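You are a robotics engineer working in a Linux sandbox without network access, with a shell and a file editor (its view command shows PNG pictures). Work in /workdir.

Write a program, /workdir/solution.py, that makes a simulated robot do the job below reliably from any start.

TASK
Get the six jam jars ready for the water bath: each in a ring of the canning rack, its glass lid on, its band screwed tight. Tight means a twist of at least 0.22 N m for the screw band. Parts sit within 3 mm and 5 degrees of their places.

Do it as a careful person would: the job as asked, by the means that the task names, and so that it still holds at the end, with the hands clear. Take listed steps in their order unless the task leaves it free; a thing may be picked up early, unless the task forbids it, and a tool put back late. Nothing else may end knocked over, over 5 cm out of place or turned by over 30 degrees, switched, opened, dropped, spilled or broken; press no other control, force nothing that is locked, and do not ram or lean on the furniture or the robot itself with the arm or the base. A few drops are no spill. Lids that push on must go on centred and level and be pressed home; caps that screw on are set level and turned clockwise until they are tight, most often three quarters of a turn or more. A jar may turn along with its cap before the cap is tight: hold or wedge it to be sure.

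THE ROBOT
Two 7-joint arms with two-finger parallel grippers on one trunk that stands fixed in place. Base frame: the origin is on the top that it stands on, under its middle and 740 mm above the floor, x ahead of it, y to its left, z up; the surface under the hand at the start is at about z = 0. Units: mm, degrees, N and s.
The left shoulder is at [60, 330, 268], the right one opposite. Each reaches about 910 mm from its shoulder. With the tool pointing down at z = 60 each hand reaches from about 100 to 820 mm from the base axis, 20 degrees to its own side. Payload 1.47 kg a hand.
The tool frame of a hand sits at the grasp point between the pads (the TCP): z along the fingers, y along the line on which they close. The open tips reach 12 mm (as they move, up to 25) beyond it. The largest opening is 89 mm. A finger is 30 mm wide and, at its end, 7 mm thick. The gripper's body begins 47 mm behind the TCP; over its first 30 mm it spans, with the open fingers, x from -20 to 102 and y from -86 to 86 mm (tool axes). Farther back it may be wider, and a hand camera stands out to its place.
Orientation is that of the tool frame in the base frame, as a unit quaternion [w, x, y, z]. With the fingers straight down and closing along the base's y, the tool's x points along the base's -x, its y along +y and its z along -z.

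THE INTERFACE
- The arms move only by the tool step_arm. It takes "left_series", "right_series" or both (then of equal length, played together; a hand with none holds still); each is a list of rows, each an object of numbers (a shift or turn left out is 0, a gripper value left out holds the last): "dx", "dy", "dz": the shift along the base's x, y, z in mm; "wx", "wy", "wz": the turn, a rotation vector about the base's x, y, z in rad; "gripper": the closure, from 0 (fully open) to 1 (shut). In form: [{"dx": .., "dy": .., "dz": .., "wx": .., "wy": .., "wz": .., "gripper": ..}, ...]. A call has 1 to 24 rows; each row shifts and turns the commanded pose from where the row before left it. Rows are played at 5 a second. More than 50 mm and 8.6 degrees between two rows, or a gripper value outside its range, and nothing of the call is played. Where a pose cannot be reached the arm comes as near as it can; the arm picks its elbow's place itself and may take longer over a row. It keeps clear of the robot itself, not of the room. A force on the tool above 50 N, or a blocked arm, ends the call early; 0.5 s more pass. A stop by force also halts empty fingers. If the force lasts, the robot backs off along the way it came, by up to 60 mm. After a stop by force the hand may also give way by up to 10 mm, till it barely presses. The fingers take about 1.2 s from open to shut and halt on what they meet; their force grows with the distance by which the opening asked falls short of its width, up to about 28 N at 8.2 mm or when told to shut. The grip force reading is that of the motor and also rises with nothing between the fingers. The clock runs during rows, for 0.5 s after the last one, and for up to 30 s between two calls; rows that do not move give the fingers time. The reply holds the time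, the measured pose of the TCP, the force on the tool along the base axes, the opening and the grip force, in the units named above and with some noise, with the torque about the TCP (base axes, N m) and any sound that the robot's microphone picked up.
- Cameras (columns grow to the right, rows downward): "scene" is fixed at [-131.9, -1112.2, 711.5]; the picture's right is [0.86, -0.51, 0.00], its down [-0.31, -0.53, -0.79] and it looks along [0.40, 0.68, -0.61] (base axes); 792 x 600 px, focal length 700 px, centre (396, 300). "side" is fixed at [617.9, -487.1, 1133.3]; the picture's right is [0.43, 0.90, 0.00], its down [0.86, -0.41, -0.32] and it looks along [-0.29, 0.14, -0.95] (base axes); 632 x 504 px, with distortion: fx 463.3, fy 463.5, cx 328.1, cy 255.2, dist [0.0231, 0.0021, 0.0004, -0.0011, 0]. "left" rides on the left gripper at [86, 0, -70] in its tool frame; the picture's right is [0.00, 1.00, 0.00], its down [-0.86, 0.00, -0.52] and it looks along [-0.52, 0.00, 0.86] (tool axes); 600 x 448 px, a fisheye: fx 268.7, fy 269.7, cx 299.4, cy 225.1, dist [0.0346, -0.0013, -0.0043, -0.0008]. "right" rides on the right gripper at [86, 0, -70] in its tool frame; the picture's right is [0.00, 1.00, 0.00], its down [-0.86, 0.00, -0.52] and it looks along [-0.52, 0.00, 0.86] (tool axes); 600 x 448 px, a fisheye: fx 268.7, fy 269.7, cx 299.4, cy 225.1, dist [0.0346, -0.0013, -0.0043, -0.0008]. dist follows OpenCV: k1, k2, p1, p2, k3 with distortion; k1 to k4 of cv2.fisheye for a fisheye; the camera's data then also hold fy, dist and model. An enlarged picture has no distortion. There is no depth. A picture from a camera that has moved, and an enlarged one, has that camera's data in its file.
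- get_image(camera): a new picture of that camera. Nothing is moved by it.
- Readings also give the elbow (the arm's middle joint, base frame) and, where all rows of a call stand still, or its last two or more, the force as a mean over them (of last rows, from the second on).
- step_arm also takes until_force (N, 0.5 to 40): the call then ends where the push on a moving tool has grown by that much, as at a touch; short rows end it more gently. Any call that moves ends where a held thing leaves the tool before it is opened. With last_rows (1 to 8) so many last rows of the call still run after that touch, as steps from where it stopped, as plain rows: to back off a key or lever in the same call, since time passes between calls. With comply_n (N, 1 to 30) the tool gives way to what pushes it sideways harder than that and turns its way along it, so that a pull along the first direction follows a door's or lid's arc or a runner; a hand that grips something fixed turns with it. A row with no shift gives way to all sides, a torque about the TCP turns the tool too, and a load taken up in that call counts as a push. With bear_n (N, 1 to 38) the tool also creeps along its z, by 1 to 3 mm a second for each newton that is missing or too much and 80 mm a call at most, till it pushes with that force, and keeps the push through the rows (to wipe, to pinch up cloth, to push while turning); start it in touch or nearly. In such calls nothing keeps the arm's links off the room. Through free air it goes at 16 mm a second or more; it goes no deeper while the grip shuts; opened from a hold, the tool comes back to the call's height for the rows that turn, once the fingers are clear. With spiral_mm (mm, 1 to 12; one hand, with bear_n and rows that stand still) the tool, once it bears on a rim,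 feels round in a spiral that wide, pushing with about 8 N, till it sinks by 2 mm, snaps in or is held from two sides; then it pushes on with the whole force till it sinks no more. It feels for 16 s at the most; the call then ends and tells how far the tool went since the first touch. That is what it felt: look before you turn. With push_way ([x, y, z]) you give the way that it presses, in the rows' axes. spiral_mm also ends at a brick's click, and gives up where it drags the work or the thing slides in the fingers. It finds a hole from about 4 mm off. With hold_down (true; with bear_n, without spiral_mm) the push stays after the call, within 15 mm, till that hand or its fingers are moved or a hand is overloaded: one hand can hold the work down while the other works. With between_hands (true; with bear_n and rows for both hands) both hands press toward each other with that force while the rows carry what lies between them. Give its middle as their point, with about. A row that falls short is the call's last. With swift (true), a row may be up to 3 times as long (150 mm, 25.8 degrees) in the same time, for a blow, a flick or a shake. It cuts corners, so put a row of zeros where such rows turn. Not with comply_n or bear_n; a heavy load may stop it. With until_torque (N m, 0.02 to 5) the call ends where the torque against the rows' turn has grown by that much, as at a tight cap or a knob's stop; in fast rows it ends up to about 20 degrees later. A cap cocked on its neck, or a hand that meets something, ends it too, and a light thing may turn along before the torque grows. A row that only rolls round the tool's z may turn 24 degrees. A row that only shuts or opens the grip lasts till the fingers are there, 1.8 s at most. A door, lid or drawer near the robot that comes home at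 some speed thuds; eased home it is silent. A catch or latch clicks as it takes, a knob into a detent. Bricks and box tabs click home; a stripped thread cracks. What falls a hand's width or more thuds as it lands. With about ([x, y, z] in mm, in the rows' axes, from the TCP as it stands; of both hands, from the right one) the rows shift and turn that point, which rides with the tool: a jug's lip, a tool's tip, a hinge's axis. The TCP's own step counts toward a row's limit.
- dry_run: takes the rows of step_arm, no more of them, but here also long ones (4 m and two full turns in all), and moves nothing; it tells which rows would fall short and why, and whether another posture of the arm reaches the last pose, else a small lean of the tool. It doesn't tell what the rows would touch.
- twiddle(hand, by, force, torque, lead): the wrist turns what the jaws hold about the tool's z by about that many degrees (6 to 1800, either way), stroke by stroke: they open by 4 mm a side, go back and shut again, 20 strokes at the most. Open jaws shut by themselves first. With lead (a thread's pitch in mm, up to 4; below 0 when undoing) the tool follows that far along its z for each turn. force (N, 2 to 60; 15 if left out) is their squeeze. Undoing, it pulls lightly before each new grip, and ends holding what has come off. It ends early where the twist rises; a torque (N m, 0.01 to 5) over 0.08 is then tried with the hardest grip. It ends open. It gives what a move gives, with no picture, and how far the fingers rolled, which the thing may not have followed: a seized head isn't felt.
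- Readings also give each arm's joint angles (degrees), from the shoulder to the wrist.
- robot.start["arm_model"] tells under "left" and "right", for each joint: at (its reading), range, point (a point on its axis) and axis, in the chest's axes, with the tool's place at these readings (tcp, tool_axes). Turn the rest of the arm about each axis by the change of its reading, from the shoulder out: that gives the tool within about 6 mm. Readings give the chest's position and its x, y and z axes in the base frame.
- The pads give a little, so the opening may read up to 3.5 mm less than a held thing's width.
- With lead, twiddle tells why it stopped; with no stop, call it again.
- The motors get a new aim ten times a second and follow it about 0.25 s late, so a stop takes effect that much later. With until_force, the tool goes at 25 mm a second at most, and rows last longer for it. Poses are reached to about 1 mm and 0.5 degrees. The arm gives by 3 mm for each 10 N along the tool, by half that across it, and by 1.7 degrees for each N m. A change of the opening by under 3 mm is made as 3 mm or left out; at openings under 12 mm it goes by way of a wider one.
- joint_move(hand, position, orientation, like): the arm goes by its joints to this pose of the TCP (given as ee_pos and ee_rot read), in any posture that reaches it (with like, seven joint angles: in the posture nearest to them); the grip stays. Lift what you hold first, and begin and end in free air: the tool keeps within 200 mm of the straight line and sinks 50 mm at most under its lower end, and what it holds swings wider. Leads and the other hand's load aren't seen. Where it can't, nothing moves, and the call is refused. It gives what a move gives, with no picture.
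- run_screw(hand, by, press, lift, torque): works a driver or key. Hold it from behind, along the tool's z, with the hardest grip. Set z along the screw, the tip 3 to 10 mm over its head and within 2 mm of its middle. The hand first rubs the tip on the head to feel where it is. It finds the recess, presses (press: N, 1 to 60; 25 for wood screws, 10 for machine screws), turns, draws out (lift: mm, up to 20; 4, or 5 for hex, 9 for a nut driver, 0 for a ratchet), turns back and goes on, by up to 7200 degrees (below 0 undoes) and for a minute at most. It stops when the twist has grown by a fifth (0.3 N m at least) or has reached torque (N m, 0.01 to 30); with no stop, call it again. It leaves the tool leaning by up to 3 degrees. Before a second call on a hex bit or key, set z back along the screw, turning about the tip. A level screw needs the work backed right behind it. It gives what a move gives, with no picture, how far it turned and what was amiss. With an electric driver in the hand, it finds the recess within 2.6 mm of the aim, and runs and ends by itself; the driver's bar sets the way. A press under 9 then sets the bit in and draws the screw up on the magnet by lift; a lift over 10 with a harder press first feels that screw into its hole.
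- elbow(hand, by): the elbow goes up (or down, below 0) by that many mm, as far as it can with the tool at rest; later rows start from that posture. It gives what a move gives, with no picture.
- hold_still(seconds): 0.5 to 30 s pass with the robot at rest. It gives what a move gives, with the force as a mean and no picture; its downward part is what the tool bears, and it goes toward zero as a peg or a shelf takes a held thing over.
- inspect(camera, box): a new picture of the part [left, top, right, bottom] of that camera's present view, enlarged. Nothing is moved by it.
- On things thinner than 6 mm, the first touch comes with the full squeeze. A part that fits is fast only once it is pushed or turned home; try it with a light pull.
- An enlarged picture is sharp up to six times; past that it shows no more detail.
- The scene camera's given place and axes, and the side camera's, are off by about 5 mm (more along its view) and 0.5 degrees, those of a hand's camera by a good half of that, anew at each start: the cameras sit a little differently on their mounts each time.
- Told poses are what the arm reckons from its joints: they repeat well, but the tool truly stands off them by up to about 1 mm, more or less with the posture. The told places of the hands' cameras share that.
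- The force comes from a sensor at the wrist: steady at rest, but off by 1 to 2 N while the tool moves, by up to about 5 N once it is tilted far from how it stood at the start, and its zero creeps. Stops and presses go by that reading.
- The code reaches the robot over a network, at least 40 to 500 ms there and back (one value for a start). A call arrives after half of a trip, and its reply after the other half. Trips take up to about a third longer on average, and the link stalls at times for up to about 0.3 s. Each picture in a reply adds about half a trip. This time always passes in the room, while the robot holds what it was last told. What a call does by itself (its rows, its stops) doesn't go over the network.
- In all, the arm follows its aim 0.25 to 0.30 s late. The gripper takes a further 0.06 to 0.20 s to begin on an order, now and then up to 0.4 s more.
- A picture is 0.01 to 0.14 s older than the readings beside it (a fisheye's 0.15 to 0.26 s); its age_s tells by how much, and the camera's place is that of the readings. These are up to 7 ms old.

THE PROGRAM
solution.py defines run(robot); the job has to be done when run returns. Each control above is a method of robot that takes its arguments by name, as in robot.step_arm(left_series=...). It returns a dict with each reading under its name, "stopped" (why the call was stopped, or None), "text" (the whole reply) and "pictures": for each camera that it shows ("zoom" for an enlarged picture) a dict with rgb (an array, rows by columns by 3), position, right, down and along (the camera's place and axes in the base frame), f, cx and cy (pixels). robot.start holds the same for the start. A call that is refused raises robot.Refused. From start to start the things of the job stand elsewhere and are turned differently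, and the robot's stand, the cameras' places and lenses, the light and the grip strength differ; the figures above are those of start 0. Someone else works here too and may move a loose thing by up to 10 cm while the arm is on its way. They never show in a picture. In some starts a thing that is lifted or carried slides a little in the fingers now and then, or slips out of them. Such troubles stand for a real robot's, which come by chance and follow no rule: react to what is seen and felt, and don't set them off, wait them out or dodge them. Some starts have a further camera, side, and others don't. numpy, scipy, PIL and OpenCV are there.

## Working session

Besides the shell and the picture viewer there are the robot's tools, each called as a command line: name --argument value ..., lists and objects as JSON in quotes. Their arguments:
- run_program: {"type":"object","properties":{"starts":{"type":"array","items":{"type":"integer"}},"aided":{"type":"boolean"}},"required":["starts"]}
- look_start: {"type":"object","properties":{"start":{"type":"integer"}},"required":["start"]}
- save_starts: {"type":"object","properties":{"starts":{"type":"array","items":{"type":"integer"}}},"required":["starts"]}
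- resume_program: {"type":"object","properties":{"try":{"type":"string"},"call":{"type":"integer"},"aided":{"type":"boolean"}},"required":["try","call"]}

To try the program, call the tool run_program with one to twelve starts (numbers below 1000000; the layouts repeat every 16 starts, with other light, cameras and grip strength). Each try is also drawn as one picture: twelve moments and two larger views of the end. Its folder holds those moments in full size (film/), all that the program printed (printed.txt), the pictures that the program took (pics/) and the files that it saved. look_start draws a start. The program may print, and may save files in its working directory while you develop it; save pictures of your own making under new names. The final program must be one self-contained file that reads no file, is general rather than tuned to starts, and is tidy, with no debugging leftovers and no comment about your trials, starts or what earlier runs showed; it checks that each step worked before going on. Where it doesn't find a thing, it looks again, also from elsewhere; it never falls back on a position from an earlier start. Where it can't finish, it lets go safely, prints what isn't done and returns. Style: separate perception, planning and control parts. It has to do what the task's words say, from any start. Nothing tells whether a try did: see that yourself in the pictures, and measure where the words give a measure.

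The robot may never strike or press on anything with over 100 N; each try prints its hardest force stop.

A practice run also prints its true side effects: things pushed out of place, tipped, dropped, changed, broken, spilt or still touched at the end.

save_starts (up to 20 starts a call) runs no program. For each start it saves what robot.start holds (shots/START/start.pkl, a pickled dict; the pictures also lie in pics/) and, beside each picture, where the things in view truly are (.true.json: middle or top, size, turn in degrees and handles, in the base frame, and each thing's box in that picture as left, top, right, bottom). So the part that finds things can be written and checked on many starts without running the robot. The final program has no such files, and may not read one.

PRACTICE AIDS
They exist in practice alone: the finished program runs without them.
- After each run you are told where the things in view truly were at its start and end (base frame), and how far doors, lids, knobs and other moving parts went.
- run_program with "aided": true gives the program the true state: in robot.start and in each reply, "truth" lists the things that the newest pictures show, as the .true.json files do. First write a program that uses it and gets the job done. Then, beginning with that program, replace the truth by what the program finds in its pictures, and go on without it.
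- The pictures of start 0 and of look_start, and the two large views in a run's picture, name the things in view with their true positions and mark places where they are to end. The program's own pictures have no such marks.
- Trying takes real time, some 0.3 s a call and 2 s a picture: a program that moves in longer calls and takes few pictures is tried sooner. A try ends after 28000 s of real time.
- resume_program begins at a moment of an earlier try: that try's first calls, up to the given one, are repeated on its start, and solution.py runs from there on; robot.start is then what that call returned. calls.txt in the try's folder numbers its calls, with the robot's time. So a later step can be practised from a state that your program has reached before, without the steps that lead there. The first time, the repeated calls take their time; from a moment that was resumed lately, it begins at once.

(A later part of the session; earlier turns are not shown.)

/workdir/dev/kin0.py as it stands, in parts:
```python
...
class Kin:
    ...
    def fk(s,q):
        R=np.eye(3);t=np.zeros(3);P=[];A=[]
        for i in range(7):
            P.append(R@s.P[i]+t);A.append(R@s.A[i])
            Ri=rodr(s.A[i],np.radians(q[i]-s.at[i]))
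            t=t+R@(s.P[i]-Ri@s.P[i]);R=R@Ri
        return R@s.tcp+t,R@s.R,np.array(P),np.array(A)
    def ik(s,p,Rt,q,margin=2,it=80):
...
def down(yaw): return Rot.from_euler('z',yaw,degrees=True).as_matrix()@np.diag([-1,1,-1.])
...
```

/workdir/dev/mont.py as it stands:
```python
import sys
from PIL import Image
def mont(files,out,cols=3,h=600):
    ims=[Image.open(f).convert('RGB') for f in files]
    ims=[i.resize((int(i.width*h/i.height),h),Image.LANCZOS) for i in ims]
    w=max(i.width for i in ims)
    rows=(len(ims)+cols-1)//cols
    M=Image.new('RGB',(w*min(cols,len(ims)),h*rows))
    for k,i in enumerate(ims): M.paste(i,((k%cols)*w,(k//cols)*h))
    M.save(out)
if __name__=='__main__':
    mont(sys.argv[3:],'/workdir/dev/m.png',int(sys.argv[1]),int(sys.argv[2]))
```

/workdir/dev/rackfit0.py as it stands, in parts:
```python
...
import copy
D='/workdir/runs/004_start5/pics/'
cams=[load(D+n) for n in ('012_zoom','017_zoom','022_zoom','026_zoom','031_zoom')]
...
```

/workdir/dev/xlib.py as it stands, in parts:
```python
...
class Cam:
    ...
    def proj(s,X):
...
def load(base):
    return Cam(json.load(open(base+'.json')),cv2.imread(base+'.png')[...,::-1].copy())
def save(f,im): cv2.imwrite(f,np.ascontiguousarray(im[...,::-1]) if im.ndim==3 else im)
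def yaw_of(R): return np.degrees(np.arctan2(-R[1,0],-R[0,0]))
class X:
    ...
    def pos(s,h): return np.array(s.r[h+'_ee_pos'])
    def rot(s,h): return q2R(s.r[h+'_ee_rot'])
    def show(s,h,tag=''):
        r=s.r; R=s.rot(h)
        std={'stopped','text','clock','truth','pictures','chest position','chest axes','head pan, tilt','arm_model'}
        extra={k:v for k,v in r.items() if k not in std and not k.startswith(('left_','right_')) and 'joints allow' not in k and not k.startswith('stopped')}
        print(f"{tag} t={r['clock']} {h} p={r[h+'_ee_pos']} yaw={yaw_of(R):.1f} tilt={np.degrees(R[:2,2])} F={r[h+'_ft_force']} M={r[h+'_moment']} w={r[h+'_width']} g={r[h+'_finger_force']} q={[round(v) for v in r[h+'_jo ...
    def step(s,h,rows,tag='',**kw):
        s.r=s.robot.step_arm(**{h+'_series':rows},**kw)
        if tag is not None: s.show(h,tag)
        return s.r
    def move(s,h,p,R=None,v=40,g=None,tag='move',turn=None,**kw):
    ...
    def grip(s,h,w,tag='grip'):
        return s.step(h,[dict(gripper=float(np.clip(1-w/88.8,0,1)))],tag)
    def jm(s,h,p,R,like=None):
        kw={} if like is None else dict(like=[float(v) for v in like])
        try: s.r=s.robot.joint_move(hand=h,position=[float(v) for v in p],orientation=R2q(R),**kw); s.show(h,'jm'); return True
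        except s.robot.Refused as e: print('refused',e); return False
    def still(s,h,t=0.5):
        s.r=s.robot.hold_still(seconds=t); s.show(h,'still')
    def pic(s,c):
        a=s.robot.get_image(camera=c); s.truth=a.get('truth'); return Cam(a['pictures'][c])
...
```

```bash
cd /workdir; head -10 runs/006_start5/printed.txt | sed 's/q=\[[^]]*\]//' | cut -c1-330; tail -2 runs/006_start5/calls.txt
cat > solution.py <<'E'
import sys; sys.path.insert(0,'/workdir/dev')
from xlib import *
def run(robot):
    x=X(robot); L='left';H='right'
    ring=np.array([309.2,-38.3])
    def tr():
        x.pic(H); print('   ',[(t['name'][:3],t['centre'],t['yaw'],t['tilt']) for t in x.truth if np.hypot(*(np.array(t['centre'][:2])-ring))<30 or 'rack' in t['name']])
    for k in range(2):
        x.step(H,[dict(dz=1.2)],tag=None)
        x.grip(H,68); x.step(H,[dict(wz=np.radians(20))]*15); x.grip(H,0); tr()
        for i in range(10):
            r=x.step(H,[dict(wz=-np.radians(10))]*3,bear_n=5,until_torque=0.4,tag=None)
            print(r['right_ee_pos'],r['right_ft_force'],r['right_moment'],r['stopped'])
            if i%2: tr()
E
```

```text
move t=101.6 right p=[309.2, -38.5, 125.4] yaw=179.8 tilt=[-0.   -0.11] F=[-0.1, -0.4, -0.1] M=[0.05, 0.0, -0.01] w=59.3 g=27.4  stop= 
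move t=103.4 right p=[309.8, -37.4, 119.6] yaw=179.8 tilt=[-0.   -0.11] F=[-0.1, 0.0, 0.5] M=[-0.02, 0.0, 0.0] w=59.3 g=27.6  stop=stopped in row 5 (right hand): the force on the tool changed by as much as was asked; the  
still t=104.5 right p=[309.9, -38.6, 119.6] yaw=179.8 tilt=[-0.   -0.11] F=[-0.3, 0.3, 0.3] M=[-0.01, 0.01, 0.0] w=59.3 g=27.0  stop= 
    [('canning r', [374.0, 10.0, 35.0], -84.0, 0, [0.0, 69.0]), ('glass lid', [309.0, -39.0, 89.0], -56.0, 0, [82.0, 95.0]), ('red jam j', [309.0, -39.0, 48.0], -166.0, 0, [8.0, 88.0]), ('screw ban', [311.0, -38.0, 106.0], -89.0, 1, [94.0, 117.0])]
 t=109.1 right p=[309.8, -38.3, 110.3] yaw=-0.0 tilt=[0.11 0.  ] F=[-0.1, 0.0, 0.2] M=[-0.01, -0.02, 0.0] w=59.3 g=27.9  stop= 
    [('canning r', [374.0, 10.0, 35.0], -84.0, 0, [0.0, 69.0]), ('glass lid', [309.0, -37.0, 89.0], -44.0, 0, [82.0, 95.0]), ('red jam j', [309.0, -38.0, 48.0], -159.0, 0, [8.0, 88.0]), ('screw ban', [308.0, -38.0, 96.0], 91.0, 3, [84.0, 108.0])]
 t=110.6 right p=[310.1, -37.6, 106.8] yaw=-30.2 tilt=[-0.03 -0.11] F=[0.3, -0.3, 3.5] M=[-0.05, 0.05, 0.03] w=59.3 g=27.4  stop= 
 t=112.0 right p=[310.1, -37.8, 106.6] yaw=-60.2 tilt=[-0.06 -0.1 ] F=[0.9, -0.8, 3.8] M=[-0.09, 0.1, 0.03] w=59.3 g=27.7  stop= 
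    [('canning r', [374.0, 10.0, 35.0], -84.0, 0, [0.0, 69.0]), ('glass lid', [309.0, -36.0, 89.0], -56.0, 0, [82.0, 95.0]), ('red jam j', [310.0, -37.0, 48.0], -171.0, 0, [8.0, 88.0]), ('screw ban', [309.0, -37.0, 92.0], 30.0, 0, [82.0, 103.0])]
 t=113.6 right p=[310.1, -37.7, 106.3] yaw=-90.2 tilt=[-0.16  0.  ] F=[0.2, -0.8, 3.7] M=[-0.05, 0.05, 0.02] w=59.3 g=27.7  stop= 
93 123.4 s step_arm
94 123.6 s get_image
```

resume_program --try "runs/006_start5" --call 94 --aided true

```text
start 5: the program ran to its end; ended at 169 s after 40 calls; force stops 0; side effects: jr band0 is still touched; picture: runs/007_start5/film.png
truly, at the start (base frame, mm): canning rack middle [374.0, 10.0, 35.0], turned -84.0 degrees; red jam jar middle [167.0, 6.0, 40.0], turned 165.0 degrees; glass lid middle [206.0, 406.0, 7.0], turned -32.0 degrees; red jam jar middle [127.0, 149.0, 40.0], turned 125.0 degrees; glass lid middle [209.0, 235.0, 7.0], turned -7.0 degrees; red jam jar middle [354.0, 312.0, 40.0], turned -59.0 degrees; glass lid middle [356.0, 418.0, 7.0], turned -54.0 degrees; red jam jar middle [381.0, 214.0, 40.0], turned -166.0 degrees; glass lid middle [150.0, -112.0, 7.0], turned -175.0 degrees; red jam jar middle [456.0, 341.0, 40.0], turned -71.0 degrees; glass lid middle [235.0, -213.0, 7.0], turned 70.0 degrees; red jam jar middle [577.0, 335.0, 40.0], turned -154.0 degrees; glass lid middle [358.0, -421.0, 7.0], turned 103.0 degrees; screw band middle [330.0, -190.0, 11.0], turned -89.0 degrees; screw band middle [469.0, -186.0, 11.0], turned 86.0 degrees; screw band middle [123.0, -215.0, 11.0], turned -9.0 degrees
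truly, at the end (base frame, mm): canning rack middle [374.0, 10.0, 35.0], turned -84.0 degrees; red jam jar middle [167.0, 6.0, 40.0], turned 165.0 degrees; glass lid middle [206.0, 406.0, 7.0], turned -32.0 degrees; red jam jar middle [127.0, 149.0, 40.0], turned 125.0 degrees; glass lid middle [209.0, 235.0, 7.0], turned -7.0 degrees; red jam jar middle [354.0, 312.0, 40.0], turned -59.0 degrees; glass lid middle [309.0, -37.0, 89.0], turned -22.0 degrees; red jam jar middle [310.0, -38.0, 48.0], turned -137.0 degrees; glass lid middle [150.0, -112.0, 7.0], turned -175.0 degrees; red jam jar middle [456.0, 341.0, 40.0], turned -71.0 degrees; glass lid middle [235.0, -213.0, 7.0], turned 70.0 degrees; red jam jar middle [577.0, 335.0, 40.0], turned -154.0 degrees; glass lid middle [358.0, -421.0, 7.0], turned 103.0 degrees; screw band middle [310.0, -38.0, 87.0], turned -90.0 degrees; screw band middle [469.0, -186.0, 11.0], turned 86.0 degrees; screw band middle [123.0, -215.0, 11.0], turned -9.0 degrees
], -96.0, 0), ('red', [310.0, -38.0, 48.0], 150.0, 0), ('scr', [310.0, -38.0, 88.0], -89.0, 0)]
[310.3, -37.5, 100.2] [0.6, -0.9, 4.5] [-0.08, 0.08, 0.01] None
[310.2, -37.7, 99.6] [0.2, 0.6, 4.1] [-0.06, 0.08, 0.02] None
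    [('can', [374.0, 10.0, 35.0], -84.0, 0), ('gla', [310.0, -37.0, 89.0], -104.0, 0), ('red', [310.0, -38.0, 48.0], 141.0, 0), ('scr', [310.0, -38.0, 87.0], -149.0, 0)]
grip t=148.5 right p=[309.6, -38.5, 98.6] yaw=59.9 tilt=[0.1  0.06] F=[0.3, 0.1, 0.2] M=[-0.01, 0.05, 0.0] w=68.4 g=0.1 q=[21, -4, 29, 145, 4, 39, 167] stop= 
 t=152.2 right p=[309.3, -38.5, 99.2] yaw=0.3 tilt=[ 0.   -0.11] F=[0.5, 0.1, 0.3] M=[-0.01, 0.07, 0.0] w=68.4 g=0.0 q=[34, -4, 16, 145, 2, 39, -132] stop= 
grip t=154.2 right p=[309.5, -38.3, 99.0] yaw=-0.1 tilt=[0. 0.] F=[0.1, -0.1, 0.1] M=[0.02, 0.03, -0.01] w=58.3 g=27.2 q=[34, -4, 16, 145, 2, 39, -132] stop= 
    [('can', [374.0, 10.0, 35.0], -84.0, 0), ('gla', [310.0, -37.0, 89.0], -105.0, 0), ('red', [310.0, -38.0, 48.0], 140.0, 0), ('scr', [310.0, -38.0, 87.0], -149.0, 0)]
[309.9, -37.9, 98.9] [0.8, 0.1, 3.8] [-0.1, 0.08, 0.04] None
[310.0, -37.5, 98.8] [1.1, -0.8, 4.2] [-0.06, 0.06, 0.02] None
    [('can', [374.0, 10.0, 35.0], -84.0, 0), ('gla', [311.0, -37.0, 89.0], -142.0, 0), ('red', [310.0, -38.0, 48.0], 103.0, 0), ('scr', [310.0, -38.0, 87.0], 151.0, 0)]
[309.8, -37.8, 98.8] [0.0, 0.9, 4.1] [0.0, 0.07, 0.01] None
[310.5, -37.4, 98.8] [-0.1, 0.4, 5.9] [-0.09, -0.11, 0.04] None
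    [('can', [374.0, 10.0, 35.0], -84.0, 0), ('gla', [311.0, -38.0, 89.0], 158.0, 0), ('red', [310.0, -37.0, 48.0], 43.0, 0), ('scr', [311.0, -37.0, 87.0], 91.0, 0)]
[310.0, -37.8, 98.7] [0.7, 0.2, 6.0] [-0.09, 0.01, 0.06] None
[310.2, -37.5, 98.7] [0.6, -0.7, 6.5] [-0.11, -0.01, 0.03] None
    [('can', [374.0, 10.0, 35.0], -84.0, 0), ('gla', [310.0, -38.0, 89.0], 98.0, 0), ('red', [310.0, -37.0, 48.0], -17.0, 0), ('scr', [310.0, -37.0, 87.0], 31.0, 0)]
[309.9, -37.9, 98.6] [0.8, -0.8, 4.8] [-0.09, 0.05, 0.04] None
[310.1, -38.1, 98.5] [-0.1, -0.7, 5.1] [-0.04, 0.09, 0.04] None
    [('can', [374.0, 10.0, 35.0], -84.0, 0), ('gla', [309.0, -38.0, 89.0], 38.0, 0), ('red', [310.0, -38.0, 48.0], -77.0, 0), ('scr', [310.0, -38.0, 87.0], -30.0, 0)]
[309.7, -37.6, 98.5] [-0.2, -0.1, 5.3] [-0.02, 0.1, 0.05] None
[309.8, -37.7, 98.5] [-0.6, 0.6, 5.2] [0.04, 0.13, 0.02] None
    [('can', [374.0, 10.0, 35.0], -84.0, 0), ('gla', [309.0, -37.0, 89.0], -22.0, 0), ('red', [310.0, -38.0, 48.0], -137.0, 0), ('scr', [310.0, -38.0, 87.0], -90.0, 0)]
```

```bash
cd /workdir; head -18 runs/007_start5/printed.txt | sed 's/q=\[[^]]*\]//; s/(.can[^)]*)//' | cut -c1-230
```

```text
grip t=125.7 right p=[309.0, -38.7, 103.0] yaw=59.9 tilt=[0.26 0.02] F=[-0.1, 0.1, 0.2] M=[-0.01, -0.01, -0.01] w=68.0 g=0.1  stop= 
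 t=129.3 right p=[309.6, -38.2, 102.5] yaw=0.2 tilt=[-0.11 -0.  ] F=[0.2, 0.4, 0.0] M=[-0.06, 0.02, -0.01] w=68.0 g=0.0  stop= 
grip t=131.3 right p=[309.6, -38.1, 102.7] yaw=-0.0 tilt=[-0.11  0.  ] F=[0.1, 0.3, 0.2] M=[-0.05, 0.01, -0.01] w=58.3 g=27.2  stop= 
    [, ('gla', [309.0, -37.0, 89.0], -70.0, 0), ('red', [309.0, -38.0, 48.0], 175.0, 0), ('scr', [309.0, -38.0, 90.0], 151.0, 0)]
[310.3, -37.8, 102.4] [0.5, 0.1, 3.9] [-0.06, 0.07, 0.03] None
[310.3, -37.6, 102.1] [0.0, -0.1, 5.5] [-0.09, 0.09, 0.03] None
    [, ('gla', [310.0, -36.0, 89.0], -79.0, 0), ('red', [310.0, -37.0, 48.0], 167.0, 0), ('scr', [310.0, -37.0, 89.0], 91.0, 0)]
[310.2, -37.8, 101.8] [0.4, 0.7, 3.5] [-0.06, 0.05, 0.02] None
[310.4, -37.7, 101.5] [-0.2, -0.1, 5.6] [-0.1, -0.15, 0.02] None
    [, ('gla', [310.0, -37.0, 89.0], -82.0, 0), ('red', [310.0, -37.0, 48.0], 163.0, 0), ('scr', [310.0, -37.0, 89.0], 31.0, 0)]
[310.3, -37.6, 101.5] [0.0, 0.0, 5.5] [-0.07, -0.12, 0.02] None
[310.1, -37.3, 101.2] [0.7, 0.6, 4.0] [-0.07, -0.02, 0.02] None
    [, ('gla', [310.0, -36.0, 89.0], -88.0, 0), ('red', [310.0, -37.0, 48.0], 158.0, 0), ('scr', [310.0, -37.0, 88.0], -29.0, 0)]
[310.4, -37.2, 100.7] [-0.7, 0.8, 5.4] [-0.1, 0.01, 0.02] None
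[310.1, -37.8, 100.5] [0.8, 1.2, 3.3] [-0.04, 0.07, 0.0] None
    [, ('gla', [310.0, -37.0, 89.0], -96.0, 0), ('red', [310.0, -38.0, 48.0], 150.0, 0), ('scr', [310.0, -38.0, 88.0], -89.0, 0)]
[310.3, -37.5, 100.2] [0.6, -0.9, 4.5] [-0.08, 0.08, 0.01] None
[310.2, -37.7, 99.6] [0.2, 0.6, 4.1] [-0.06, 0.08, 0.02] None
```

```bash
cd /workdir; tail -1 runs/007_start5/calls.txt
cat > solution.py <<'E'
import sys; sys.path.insert(0,'/workdir/dev')
from xlib import *
def run(robot):
    x=X(robot); L='left';H='right'
    ring=np.array([309.2,-38.3])
    def tr():
        x.pic(H); print('   ',[(t['name'][:3],t['centre'],t['yaw'],t['tilt']) for t in x.truth if (np.hypot(*(np.array(t['centre'][:2])-ring))<30 or 'rack' in t['name']) and 'lid' not in t['name']])
    x.step(H,[dict(dz=1.2)],tag=None)
    x.grip(H,68,tag=None); x.step(H,[dict(wz=np.radians(20))]*15,tag=None); x.grip(H,0); tr()
    for F in (10,20,30,38):
        for i in range(4):
            r=x.step(H,[dict(wz=-np.radians(3))]*6,bear_n=F,tag=None)
            print(F,r['right_ee_pos'],r['right_ft_force'],r['right_moment'],r['stopped'])
        tr()
E
```

```text
134 168.7 s get_image
```

resume_program --try "runs/007_start5" --call 134 --aided true

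```text
start 5: the program ran to its end; ended at 208 s after 25 calls; force stops 1, the hardest at 50 N; side effects: jr rack is still touched; jr band0 is still touched; jr jar3 is still touched; picture: runs/008_start5/film.png
truly, at the start (base frame, mm): canning rack middle [374.0, 10.0, 35.0], turned -84.0 degrees; red jam jar middle [167.0, 6.0, 40.0], turned 165.0 degrees; glass lid middle [206.0, 406.0, 7.0], turned -32.0 degrees; red jam jar middle [127.0, 149.0, 40.0], turned 125.0 degrees; glass lid middle [209.0, 235.0, 7.0], turned -7.0 degrees; red jam jar middle [354.0, 312.0, 40.0], turned -59.0 degrees; glass lid middle [356.0, 418.0, 7.0], turned -54.0 degrees; red jam jar middle [381.0, 214.0, 40.0], turned -166.0 degrees; glass lid middle [150.0, -112.0, 7.0], turned -175.0 degrees; red jam jar middle [456.0, 341.0, 40.0], turned -71.0 degrees; glass lid middle [235.0, -213.0, 7.0], turned 70.0 degrees; red jam jar middle [577.0, 335.0, 40.0], turned -154.0 degrees; glass lid middle [358.0, -421.0, 7.0], turned 103.0 degrees; screw band middle [330.0, -190.0, 11.0], turned -89.0 degrees; screw band middle [469.0, -186.0, 11.0], turned 86.0 degrees; screw band middle [123.0, -215.0, 11.0], turned -9.0 degrees
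truly, at the end (base frame, mm): canning rack middle [396.0, -2.0, 35.0], turned -104.0 degrees; red jam jar middle [167.0, 6.0, 40.0], turned 165.0 degrees; glass lid middle [206.0, 406.0, 7.0], turned -32.0 degrees; red jam jar middle [127.0, 149.0, 40.0], turned 125.0 degrees; glass lid middle [209.0, 235.0, 7.0], turned -7.0 degrees; red jam jar middle [354.0, 312.0, 40.0], turned -59.0 degrees; glass lid middle [321.0, -24.0, 89.0], turned 76.0 degrees; red jam jar middle [321.0, -23.0, 48.0], turned -38.0 degrees; glass lid middle [150.0, -112.0, 7.0], turned -175.0 degrees; red jam jar middle [456.0, 341.0, 40.0], turned -71.0 degrees; glass lid middle [235.0, -213.0, 7.0], turned 70.0 degrees; red jam jar middle [577.0, 335.0, 40.0], turned -154.0 degrees; glass lid middle [358.0, -421.0, 7.0], turned 103.0 degrees; screw band middle [321.0, -23.0, 87.0], turned 6.0 degrees; screw band middle [469.0, -186.0, 11.0], turned 86.0 degrees; screw band middle [123.0, -215.0, 11.0], turned -9.0 degrees
grip t=176.5 right p=[309.0, -38.0, 98.3] yaw=0.2 tilt=[ 0.11 -0.11] F=[0.2, -0.3, 0.6] M=[0.04, 0.03, 0.0] w=59.3 g=26.7 q=[33, -4, 17, 145, 2, 39, -132] stop= 
    [('can', [374.0, 10.0, 35.0], -84.0, 0), ('red', [310.0, -38.0, 48.0], -137.0, 0), ('scr', [310.0, -38.0, 87.0], -90.0, 0)]
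10 [309.8, -36.7, 98.0] [-1.7, -0.1, 10.0] [-0.12, 0.11, 0.09] None
10 [310.3, -36.5, 98.0] [-2.3, -0.8, 12.1] [-0.18, 0.15, 0.08] None
10 [310.3, -36.3, 97.9] [-1.2, 0.5, 9.1] [-0.07, 0.04, 0.06] None
10 [310.5, -36.8, 97.8] [-1.5, 0.3, 9.6] [-0.12, 0.16, 0.07] None
    [('can', [374.0, 10.0, 35.0], -84.0, 0), ('red', [311.0, -37.0, 48.0], 152.0, 0), ('scr', [311.0, -37.0, 87.0], -162.0, 0)]
20 [310.6, -35.5, 93.7] [-4.5, -1.0, 15.8] [0.03, 0.22, 0.11] None
20 [311.0, -35.2, 89.4] [-2.2, -1.5, 16.5] [-0.01, 0.09, 0.08] None
20 [311.1, -35.0, 85.9] [-2.9, -1.8, 17.9] [-0.05, 0.07, 0.11] None
20 [311.0, -35.0, 85.4] [-3.6, -2.2, 18.3] [-0.02, 0.01, 0.11] None
    [('can', [374.0, 10.0, 35.0], -84.0, 0), ('red', [310.0, -36.0, 48.0], 94.0, 0), ('scr', [310.0, -36.0, 87.0], 139.0, 0)]
30 [312.9, -34.7, 73.0] [-1.5, -3.1, 22.6] [-0.27, 0.09, 0.17] None
30 [314.1, -35.5, 63.0] [0.3, -5.0, 26.4] [-0.48, 0.21, 0.3] None
30 [314.7, -35.1, 63.2] [1.4, -7.1, 30.6] [-0.5, 0.47, 0.5] None
30 [314.7, -35.0, 63.2] [2.4, -6.2, 27.8] [-0.45, 0.45, 0.41] None
    [('can', [380.0, 7.0, 35.0], -90.0, 0), ('red', [312.0, -33.0, 48.0], 23.0, 0), ('scr', [312.0, -33.0, 87.0], 67.0, 0)]
38 [314.9, -33.2, 63.2] [-0.9, -1.4, 1.2] [-0.09, 0.12, -0.02] stopped in row 5 (right hand): the force on the tool passed its limit at 50 N (the readings are from after the stop); the commanded pose is now the measured one
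38 [319.9, -27.6, 62.9] [-2.4, -6.8, 38.9] [-0.47, 0.59, 0.77] None
38 [320.7, -27.5, 63.1] [-1.3, -6.7, 38.6] [-0.51, 0.59, 0.75] None
38 [320.4, -27.4, 63.2] [-3.3, -6.5, 38.7] [-0.47, 0.48, 0.88] None
    [('can', [396.0, -2.0, 35.0], -104.0, 0), ('red', [321.0, -23.0, 48.0], -38.0, 0), ('scr', [321.0, -23.0, 87.0], 6.0, 0)]
```

```bash
cd /workdir/dev; cat > g1.py <<'E'
from xlib import *
D='/workdir/runs/004_start5/pics/'
out=[]
for n in ('056_zoom','051_zoom'):
    c=load(D+n); res=0.5
    gx=np.arange(-130,130,res); gz=np.arange(200,-40,-res)
    X=np.stack(np.broadcast_arrays(380.3+gx[None,:],-120.,220+gz[:,None]),-1)
    uv=c.proj(X).astype(np.float32); im=cv2.remap(c.rgb,uv[...,0],uv[...,1],cv2.INTER_CUBIC)
    for v in range(-120,130,20):
        k=int((v+130)/res); im[::4,k]=(255,0,0); cv2.putText(im,str(v),(k-10,10),0,0.33,(0,0,255))
    for v in range(-20,200,20):
        k=int((200-v)/res); im[k,::4]=(255,0,0); cv2.putText(im,str(v),(0,k),0,0.33,(0,128,255))
    out.append(im)
save('m.png',np.hstack(out))
E
python3 g1.py; cd ..
cat > solution.py <<'E'
import sys; sys.path.insert(0,'/workdir/dev')
from xlib import *
def side(az,pitch=0):
    a,p=np.radians([az,pitch]); z=np.array([np.cos(a)*np.cos(p),np.sin(a)*np.cos(p),-np.sin(p)]); y=np.array([np.sin(a),-np.cos(a),0]); return np.c_[np.cross(y,z),y,z]
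def run(robot):
    x=X(robot); L='left';H='right'
    ring=np.array([309.2,-38.3])
    def tr(c=H):
        x.pic(c); print('   ',[(t['name'][:3],t['centre'],t['yaw'],t['tilt']) for t in x.truth if (np.hypot(*(np.array(t['centre'][:2])-ring))<30) and 'lid' not in t['name']])
    x.step(H,[dict(dz=1.2)],tag=None)
    x.grip(H,68,tag=None); x.move(H,[*ring,101],turn=50); x.grip(H,0)
    x.move(H,[*ring,221],v=20); x.still(H); tr()
    R=side(-75); print(R)
    x.grip(L,89)
    x.jm(L,np.r_[ring,160]-R[:,2]*90,R)
    x.move(L,np.r_[ring,160]-R[:,2]*6,R,v=20); tr(L)
    x.grip(L,0); x.still(H); x.show(L)
    for i in range(16):
        r=x.step(H,[dict(wz=-np.radians(1.5))]*2+[{}]*3,tag=None)
        print(i,round(yaw_of(x.rot(H)),1),r['right_ft_force'],r['right_moment'][2],r['left_moment'][2],r['stopped'],r.get('sound'))
        if i%4==3: tr(L)
        if abs(r['right_moment'][2])>0.4: break
    tr(L); x.pic('scene'); x.pic('side')
E
```

```text
(no output)
```

View /workdir/dev/m.png

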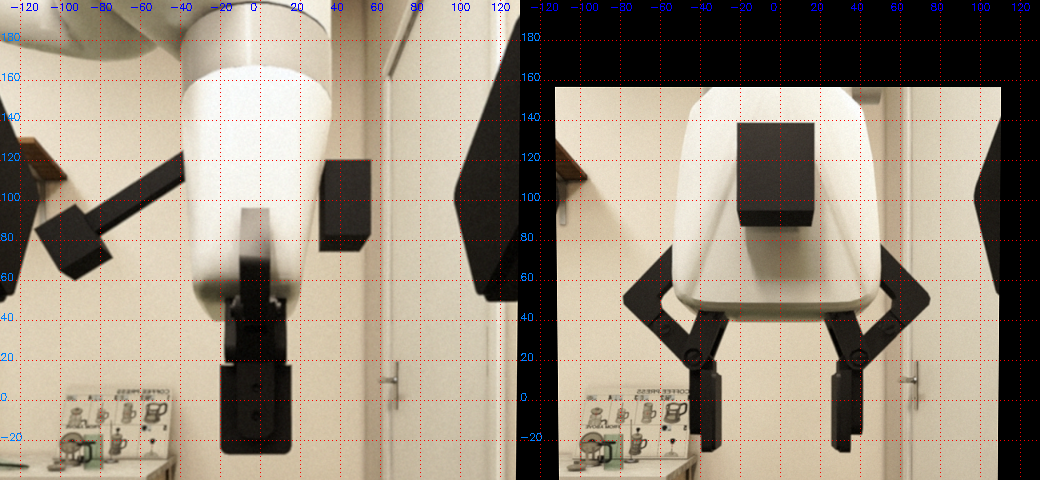

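resume_program --try "runs/007_start5" --call 134 --aided true

```text
start 5: the program ran to its end; ended at 194 s after 19 calls; force stops 0; side effects: jr band0 is still touched; jr jar3 is still touched; picture: runs/009_start5/film.png
truly, at the start (base frame, mm): canning rack middle [374.0, 10.0, 35.0], turned -84.0 degrees; red jam jar middle [167.0, 6.0, 40.0], turned 165.0 degrees; glass lid middle [206.0, 406.0, 7.0], turned -32.0 degrees; red jam jar middle [127.0, 149.0, 40.0], turned 125.0 degrees; glass lid middle [209.0, 235.0, 7.0], turned -7.0 degrees; red jam jar middle [354.0, 312.0, 40.0], turned -59.0 degrees; glass lid middle [356.0, 418.0, 7.0], turned -54.0 degrees; red jam jar middle [381.0, 214.0, 40.0], turned -166.0 degrees; glass lid middle [150.0, -112.0, 7.0], turned -175.0 degrees; red jam jar middle [456.0, 341.0, 40.0], turned -71.0 degrees; glass lid middle [235.0, -213.0, 7.0], turned 70.0 degrees; red jam jar middle [577.0, 335.0, 40.0], turned -154.0 degrees; glass lid middle [358.0, -421.0, 7.0], turned 103.0 degrees; screw band middle [330.0, -190.0, 11.0], turned -89.0 degrees; screw band middle [469.0, -186.0, 11.0], turned 86.0 degrees; screw band middle [123.0, -215.0, 11.0], turned -9.0 degrees
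truly, at the end (base frame, mm): canning rack middle [373.0, 9.0, 35.0], turned -84.0 degrees; red jam jar middle [167.0, 6.0, 40.0], turned 165.0 degrees; glass lid middle [206.0, 406.0, 7.0], turned -32.0 degrees; red jam jar middle [127.0, 149.0, 40.0], turned 125.0 degrees; glass lid middle [209.0, 235.0, 7.0], turned -7.0 degrees; red jam jar middle [354.0, 312.0, 40.0], turned -59.0 degrees; glass lid middle [308.0, -38.0, 207.0], turned -24.0 degrees; red jam jar middle [309.0, -38.0, 167.0], turned -138.0 degrees; glass lid middle [150.0, -112.0, 7.0], turned -175.0 degrees; red jam jar middle [456.0, 341.0, 40.0], turned -71.0 degrees; glass lid middle [235.0, -213.0, 7.0], turned 70.0 degrees; red jam jar middle [577.0, 335.0, 40.0], turned -154.0 degrees; glass lid middle [358.0, -421.0, 7.0], turned 103.0 degrees; screw band middle [309.0, -38.0, 206.0], turned -99.0 degrees; screw band middle [469.0, -186.0, 11.0], turned 86.0 degrees; screw band middle [123.0, -215.0, 11.0], turned -9.0 degrees
move t=173.0 right p=[309.6, -38.3, 101.0] yaw=110.0 tilt=[0.07 0.09] F=[-0.1, -0.1, 0.4] M=[0.0, 0.0, 0.01] w=67.6 g=0.0 q=[22, -5, 27, 145, 4, 39, 117] stop= 
grip t=174.8 right p=[309.7, -38.3, 101.3] yaw=110.1 tilt=[0.04 0.25] F=[0.3, -0.1, 0.3] M=[0.01, 0.05, 0.0] w=58.7 g=26.6 q=[22, -5, 27, 145, 4, 39, 117] stop= 
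move t=176.7 right p=[308.6, -39.2, 220.4] yaw=110.0 tilt=[-0.09  0.07] F=[0.0, -0.4, -3.5] M=[0.05, -0.01, 0.0] w=58.7 g=27.0 q=[23, -18, 24, 135, 8, 62, 112] stop= 
still t=177.8 right p=[308.2, -38.7, 220.3] yaw=110.1 tilt=[0.07 0.09] F=[0.1, 0.0, -3.5] M=[0.0, 0.01, 0.0] w=58.7 g=27.2 q=[23, -18, 24, 135, 8, 62, 112] stop= 
    [('red', [308.0, -38.0, 167.0], -137.0, 0), ('scr', [308.0, -38.0, 206.0], -90.0, 0)]
[[ 0.   -0.97  0.26]
 [ 0.   -0.26 -0.97]
 [ 1.    0.   -0.  ]]
grip t=179.6 left p=[379.4, 229.8, 280.3] yaw=-90.0 tilt=[ -0.18 -49.65] F=[0.3, 0.2, -0.7] M=[-0.11, 0.02, -0.04] w=88.7 g=0.0 q=[0, -22, -17, 144, 51, 83, 56] stop= 
jm t=182.8 left p=[285.8, 48.8, 160.2] yaw=-180.0 tilt=[ 14.76 -55.36] F=[0.5, 0.1, -0.5] M=[-0.1, -0.03, -0.08] w=88.7 g=0.1 q=[98, -31, -90, 173, 112, 59, 175] stop= 
move t=184.5 left p=[307.7, -33.5, 159.7] yaw=142.4 tilt=[ 14.72 -55.37] F=[0.3, 0.0, -0.8] M=[-0.12, -0.03, -0.04] w=88.7 g=0.1 q=[128, -44, -103, 160, 130, 51, 160] stop= 
    [('red', [308.0, -38.0, 167.0], -137.0, 0), ('scr', [308.0, -38.0, 206.0], -90.0, 0)]
grip t=187.0 left p=[307.2, -33.0, 159.7] yaw=-180.0 tilt=[ 14.67 -55.39] F=[0.2, -0.1, -0.8] M=[-0.13, -0.05, -0.07] w=57.2 g=27.5 q=[128, -44, -102, 160, 130, 51, 160] stop= 
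still t=188.2 right p=[308.7, -38.6, 220.3] yaw=110.1 tilt=[0.07 0.09] F=[0.5, 0.0, -2.6] M=[0.03, 0.0, 0.0] w=58.7 g=26.6 q=[23, -18, 24, 135, 8, 62, 112] stop= 
 t=188.2 left p=[307.2, -33.0, 159.7] yaw=52.4 tilt=[ 14.61 -55.4 ] F=[0.0, 0.0, -0.7] M=[-0.13, -0.02, -0.06] w=57.2 g=28.0 q=[128, -44, -102, 160, 130, 51, 160] stop= 
0 107.1 [1.7, -0.2, -3.4] 0.18 -0.25 None None
1 104.3 [0.9, -0.6, -3.0] 0.38 -0.45 None None
2 101.4 [0.6, -0.4, -2.7] 0.58 -0.64 None None
    [('red', [309.0, -38.0, 167.0], -138.0, 0), ('scr', [309.0, -38.0, 205.0], -99.0, 0)]
```

```bash
cd /workdir; cat runs/009_start5/calls.txt | tail -8
cat > solution.py <<'E'
import sys; sys.path.insert(0,'/workdir/dev')
from xlib import *
def run(robot):
    x=X(robot); L='left';H='right'
    ring=np.array([309.2,-38.3])
    def tr(c=H):
        x.pic(c); print('   ',[(t['name'][:3],t['yaw'],t['tilt'],t['foot_top_z']) for t in x.truth if (np.hypot(*(np.array(t['centre'][:2])-ring))<30)])
    def tw(a,n):
        out=[]
        for i in range(n):
            r=x.step(H,[dict(wz=np.radians(a))]+[{}]*3,tag=None)
            out.append((round(float(yaw_of(x.rot(H))),1),r['right_moment'][2]))
        print(out)
    x.show(H); tr(L)
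    x.grip(H,68,tag=None); x.robot.hold_still(seconds=20); tr(L); x.grip(H,0,tag=None)
    tw(0.5,14); tr(L)
    tw(-1,14); tr(L)
E
```

```text
146 187.0 s step_arm
147 188.2 s hold_still
148 189.8 s step_arm
149 191.5 s step_arm
150 193.2 s step_arm
151 193.4 s get_image
152 193.7 s get_image
153 193.9 s get_image
```

resume_program --try "runs/009_start5" --call 149 --aided true

```text
start 5: the program ran to its end; ended at 258 s after 35 calls; force stops 0; side effects: jr band0 is still touched; jr jar3 is still touched; picture: runs/010_start5/film.png
truly, at the start (base frame, mm): canning rack middle [374.0, 10.0, 35.0], turned -84.0 degrees; red jam jar middle [167.0, 6.0, 40.0], turned 165.0 degrees; glass lid middle [206.0, 406.0, 7.0], turned -32.0 degrees; red jam jar middle [127.0, 149.0, 40.0], turned 125.0 degrees; glass lid middle [209.0, 235.0, 7.0], turned -7.0 degrees; red jam jar middle [354.0, 312.0, 40.0], turned -59.0 degrees; glass lid middle [356.0, 418.0, 7.0], turned -54.0 degrees; red jam jar middle [381.0, 214.0, 40.0], turned -166.0 degrees; glass lid middle [150.0, -112.0, 7.0], turned -175.0 degrees; red jam jar middle [456.0, 341.0, 40.0], turned -71.0 degrees; glass lid middle [235.0, -213.0, 7.0], turned 70.0 degrees; red jam jar middle [577.0, 335.0, 40.0], turned -154.0 degrees; glass lid middle [358.0, -421.0, 7.0], turned 103.0 degrees; screw band middle [330.0, -190.0, 11.0], turned -89.0 degrees; screw band middle [469.0, -186.0, 11.0], turned 86.0 degrees; screw band middle [123.0, -215.0, 11.0], turned -9.0 degrees
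truly, at the end (base frame, mm): canning rack middle [373.0, 9.0, 35.0], turned -84.0 degrees; red jam jar middle [167.0, 6.0, 40.0], turned 165.0 degrees; glass lid middle [206.0, 406.0, 7.0], turned -32.0 degrees; red jam jar middle [127.0, 149.0, 40.0], turned 125.0 degrees; glass lid middle [209.0, 235.0, 7.0], turned -7.0 degrees; red jam jar middle [354.0, 312.0, 40.0], turned -59.0 degrees; glass lid middle [308.0, -38.0, 207.0], turned -24.0 degrees; red jam jar middle [309.0, -38.0, 167.0], turned -138.0 degrees; glass lid middle [150.0, -112.0, 7.0], turned -175.0 degrees; red jam jar middle [456.0, 341.0, 40.0], turned -71.0 degrees; glass lid middle [235.0, -213.0, 7.0], turned 70.0 degrees; red jam jar middle [577.0, 335.0, 40.0], turned -154.0 degrees; glass lid middle [358.0, -421.0, 7.0], turned 103.0 degrees; screw band middle [309.0, -38.0, 205.0], turned -100.0 degrees; screw band middle [469.0, -186.0, 11.0], turned 86.0 degrees; screw band middle [123.0, -215.0, 11.0], turned -9.0 degrees
 t=191.5 right p=[308.9, -38.6, 220.2] yaw=104.3 tilt=[0.14 0.18] F=[0.9, -0.6, -3.0] M=[0.01, 0.0, 0.38] w=58.7 g=26.8 q=[22, -18, 25, 135, 9, 62, 118] stop= 
    [('gla', -23.0, 0, [201.0, 214.0]), ('red', -138.0, 0, [127.0, 207.0]), ('scr', -96.0, 0, [195.0, 216.0])]
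    [('gla', -22.0, 0, [201.0, 214.0]), ('red', -137.0, 0, [127.0, 207.0]), ('scr', -95.0, 0, [195.0, 216.0])]
[(104.1, -0.15), (104.7, -0.27), (104.9, -0.19), (105.7, -0.17), (106.0, -0.2), (106.8, -0.16), (107.1, -0.14), (107.7, -0.11), (108.2, -0.12), (108.6, -0.08), (109.2, -0.05), (110.1, -0.05), (110.6, 0.02), (111.1, 0.04)]
    [('gla', -22.0, 0, [201.0, 214.0]), ('red', -137.0, 0, [127.0, 207.0]), ('scr', -88.0, 0, [195.0, 216.0])]
[(110.1, -0.02), (109.0, 0.04), (108.1, 0.09), (107.2, 0.11), (106.3, 0.19), (105.5, 0.2), (104.4, 0.22), (103.6, 0.3), (102.8, 0.39), (102.0, 0.53), (101.1, 0.6), (100.3, 0.74), (99.3, 0.76), (98.4, 0.67)]
    [('gla', -24.0, 0, [200.0, 214.0]), ('red', -138.0, 0, [126.0, 207.0]), ('scr', -100.0, 0, [194.0, 216.0])]
```

```bash
cd /workdir; python3 dev/mont.py 3 380 $(ls runs/009_start5/pics/*png | tail -3)
```

```text
(no output)
```

View /workdir/dev/m.png

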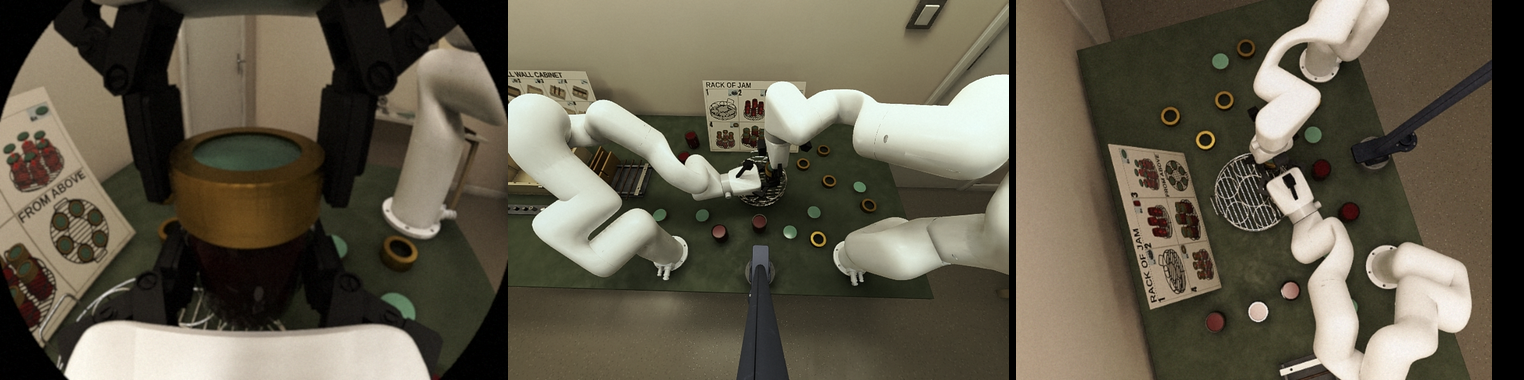

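```bash
cd /workdir/dev; cat > hold0.py <<'E'
from xlib import *
d=pickle.load(open('../shots/0/start.pkl','rb'))
def side(az,pitch=0):
    a,p=np.radians([az,pitch]); z=np.array([np.cos(a)*np.cos(p),np.sin(a)*np.cos(p),-np.sin(p)]); y=np.array([np.sin(a),-np.cos(a),0]); return np.c_[np.cross(y,z),y,z]
k=Kin(d,'left');rng=np.random.default_rng(0)
np.set_printoptions(precision=0)
for p in ([286,240],[440,240],[286,50],[440,-50],[286,-100],[250,-330],[440,-330],[350,-420]):
    sol=[]
    for i in range(150):
        q=k.ik(np.r_[p,160.],side(-90),rng.uniform(k.lim[:,0],k.lim[:,1]),it=40)
        if q is not None:
            x,R,P,A=k.fk(q); m=np.minimum(q-k.lim[:,0],k.lim[:,1]-q).min()
            sol.append((min(m,30)*5+P[3,2],q,P[3],P[4]))
    for up in (1,0):
        s=[a for a in sol if (a[3][2]>160)==up]
        if s:
            s=max(s,key=lambda a:a[0]); print(p,up,s[1],'elbow',s[2],'wrist',s[3])
E
python3 hold0.py; cd ..
cat > solution.py <<'E'
import sys,time; sys.path.insert(0,'/workdir/dev')
from xlib import *
def run(robot):
    t0=time.time()
    x=X(robot); K={h:Kin(robot.start,h) for h in ('left','right')}; S={'left':1,'right':-1}
    json.dump(robot.start['truth'],open('truth.json','w'))
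    rack=np.array([t for t in robot.start['truth'] if 'rack' in t['name']][0]['centre'][:2])
    show=x.show
    def quiet(h,tag=''):
        if x.r['stopped'] or any('reach' in k for k in x.r): show(h,tag)
    x.show=quiet
    def go(h,p,rel):
        sh=K[h].P[0][:2]; az=np.degrees(np.arctan2(*(np.array(p[:2])-sh)[::-1])); R=down(az+rel+180)
        q=K[h].ik(np.array(p,float),R,[-S[h]*az,-20,0,120,0,70,S[h]*rel]); x.jm(h,p,R,q); x.step(h,[{}])
    def pol(h,r,az,z): return np.r_[K[h].P[0][:2]+r*np.array([np.cos(np.radians(az)),S[h]*np.sin(np.radians(az))]),z]
    for h in S: x.move(h,np.r_[x.pos(h)[:2],350])
    for h in S: go(h,pol(h,300,70,350),-S[h]*90)
    x.pic('scene')
    for h in S:
        for az in (45,0,-45):
            go(h,pol(h,380,az,330),-S[h]*90); x.pic(h)
        sh=K[h].P[0][:2]; d=np.linalg.norm(rack-sh); p=sh+(rack-sh)*min(1,620/d)
        if d<760:
            for rel in (-110,0,110):
                go(h,np.r_[p,190],S[h]*rel); x.pic(h)
        go(h,pol(h,300,70,350),-S[h]*90)
    print('real',time.time()-t0)
E
```

```text
[286, 240] 1 [  70.  -28. -111.  158.   41.   80. -154.] elbow [ 54. 492. 518.] wrist [252. 487. 228.]
[286, 240] 0 [ -70.   55.   32.  140. -141.  -66.   14.] elbow [175. 570. 402.] wrist [304. 487.  86.]
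[440, 240] 1 [ -66.   33.   44.  132.   56.   82. -150.] elbow [172. 491. 491.] wrist [402. 487. 226.]
[440, 240] 0 [ -58.   68.   44.  107. -140.  -69.   37.] elbow [241. 554. 343.] wrist [485. 487.  99.]
[286, 50] 1 [-123.   -6.  132.  165.  100.   93. -169.] elbow [129. 295. 556.] wrist [271. 297. 235.]
[286, 50] 0 [ 136.  -61. -143.  154.  -99.  -52.  -19.] elbow [280. 499. 375.] wrist [261. 297.  88.]
[440, -50] 1 [-124.  -29.  143.  133.  118.   96. -153.] elbow [187. 197. 502.] wrist [405. 197. 228.]
[440, -50] 0 [-20.  66.  41. 115. -95. -53.   7.] elbow [338. 396. 351.] wrist [449. 197.  85.]
[286, -100] 1 [ 108.   27.  -64.  155.  142.   96. -154.] elbow [ 56. 169. 518.] wrist [252. 147. 228.]
[286, -100] 0 [-12.  64.  45. 146. -61. -59. -34.] elbow [341. 353. 364.] wrist [244. 147.  97.]
[250, -330] 1 [  89.   35.  -23.  117.  158.   66. -157.] elbow [ 85. 123. 480.] wrist [221. -83. 230.]
[250, -330] 0 [ 38.  63.  33. 108. -35. -62. -17.] elbow [264. 134. 361.] wrist [228. -83.  87.]
[440, -330] 1 [  71.   50.  -26.   93.  143.   69. -141.] elbow [166.  96. 419.] wrist [391. -83. 219.]
[440, -330] 0 [ 46.  76.  -4.  59. -52. -62.  37.] elbow [267. 117. 288.] wrist [486. -83.  99.]
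[350, -420] 1 [  76.   53.  -18.   83.  150.   55. -146.] elbow [140.  77. 404.] wrist [ 307. -173.  223.]
[350, -420] 0 [ 54.  79.   7.  55. -48. -50.  26.] elbow [231.  86. 273.] wrist [ 383. -173.   92.]
```

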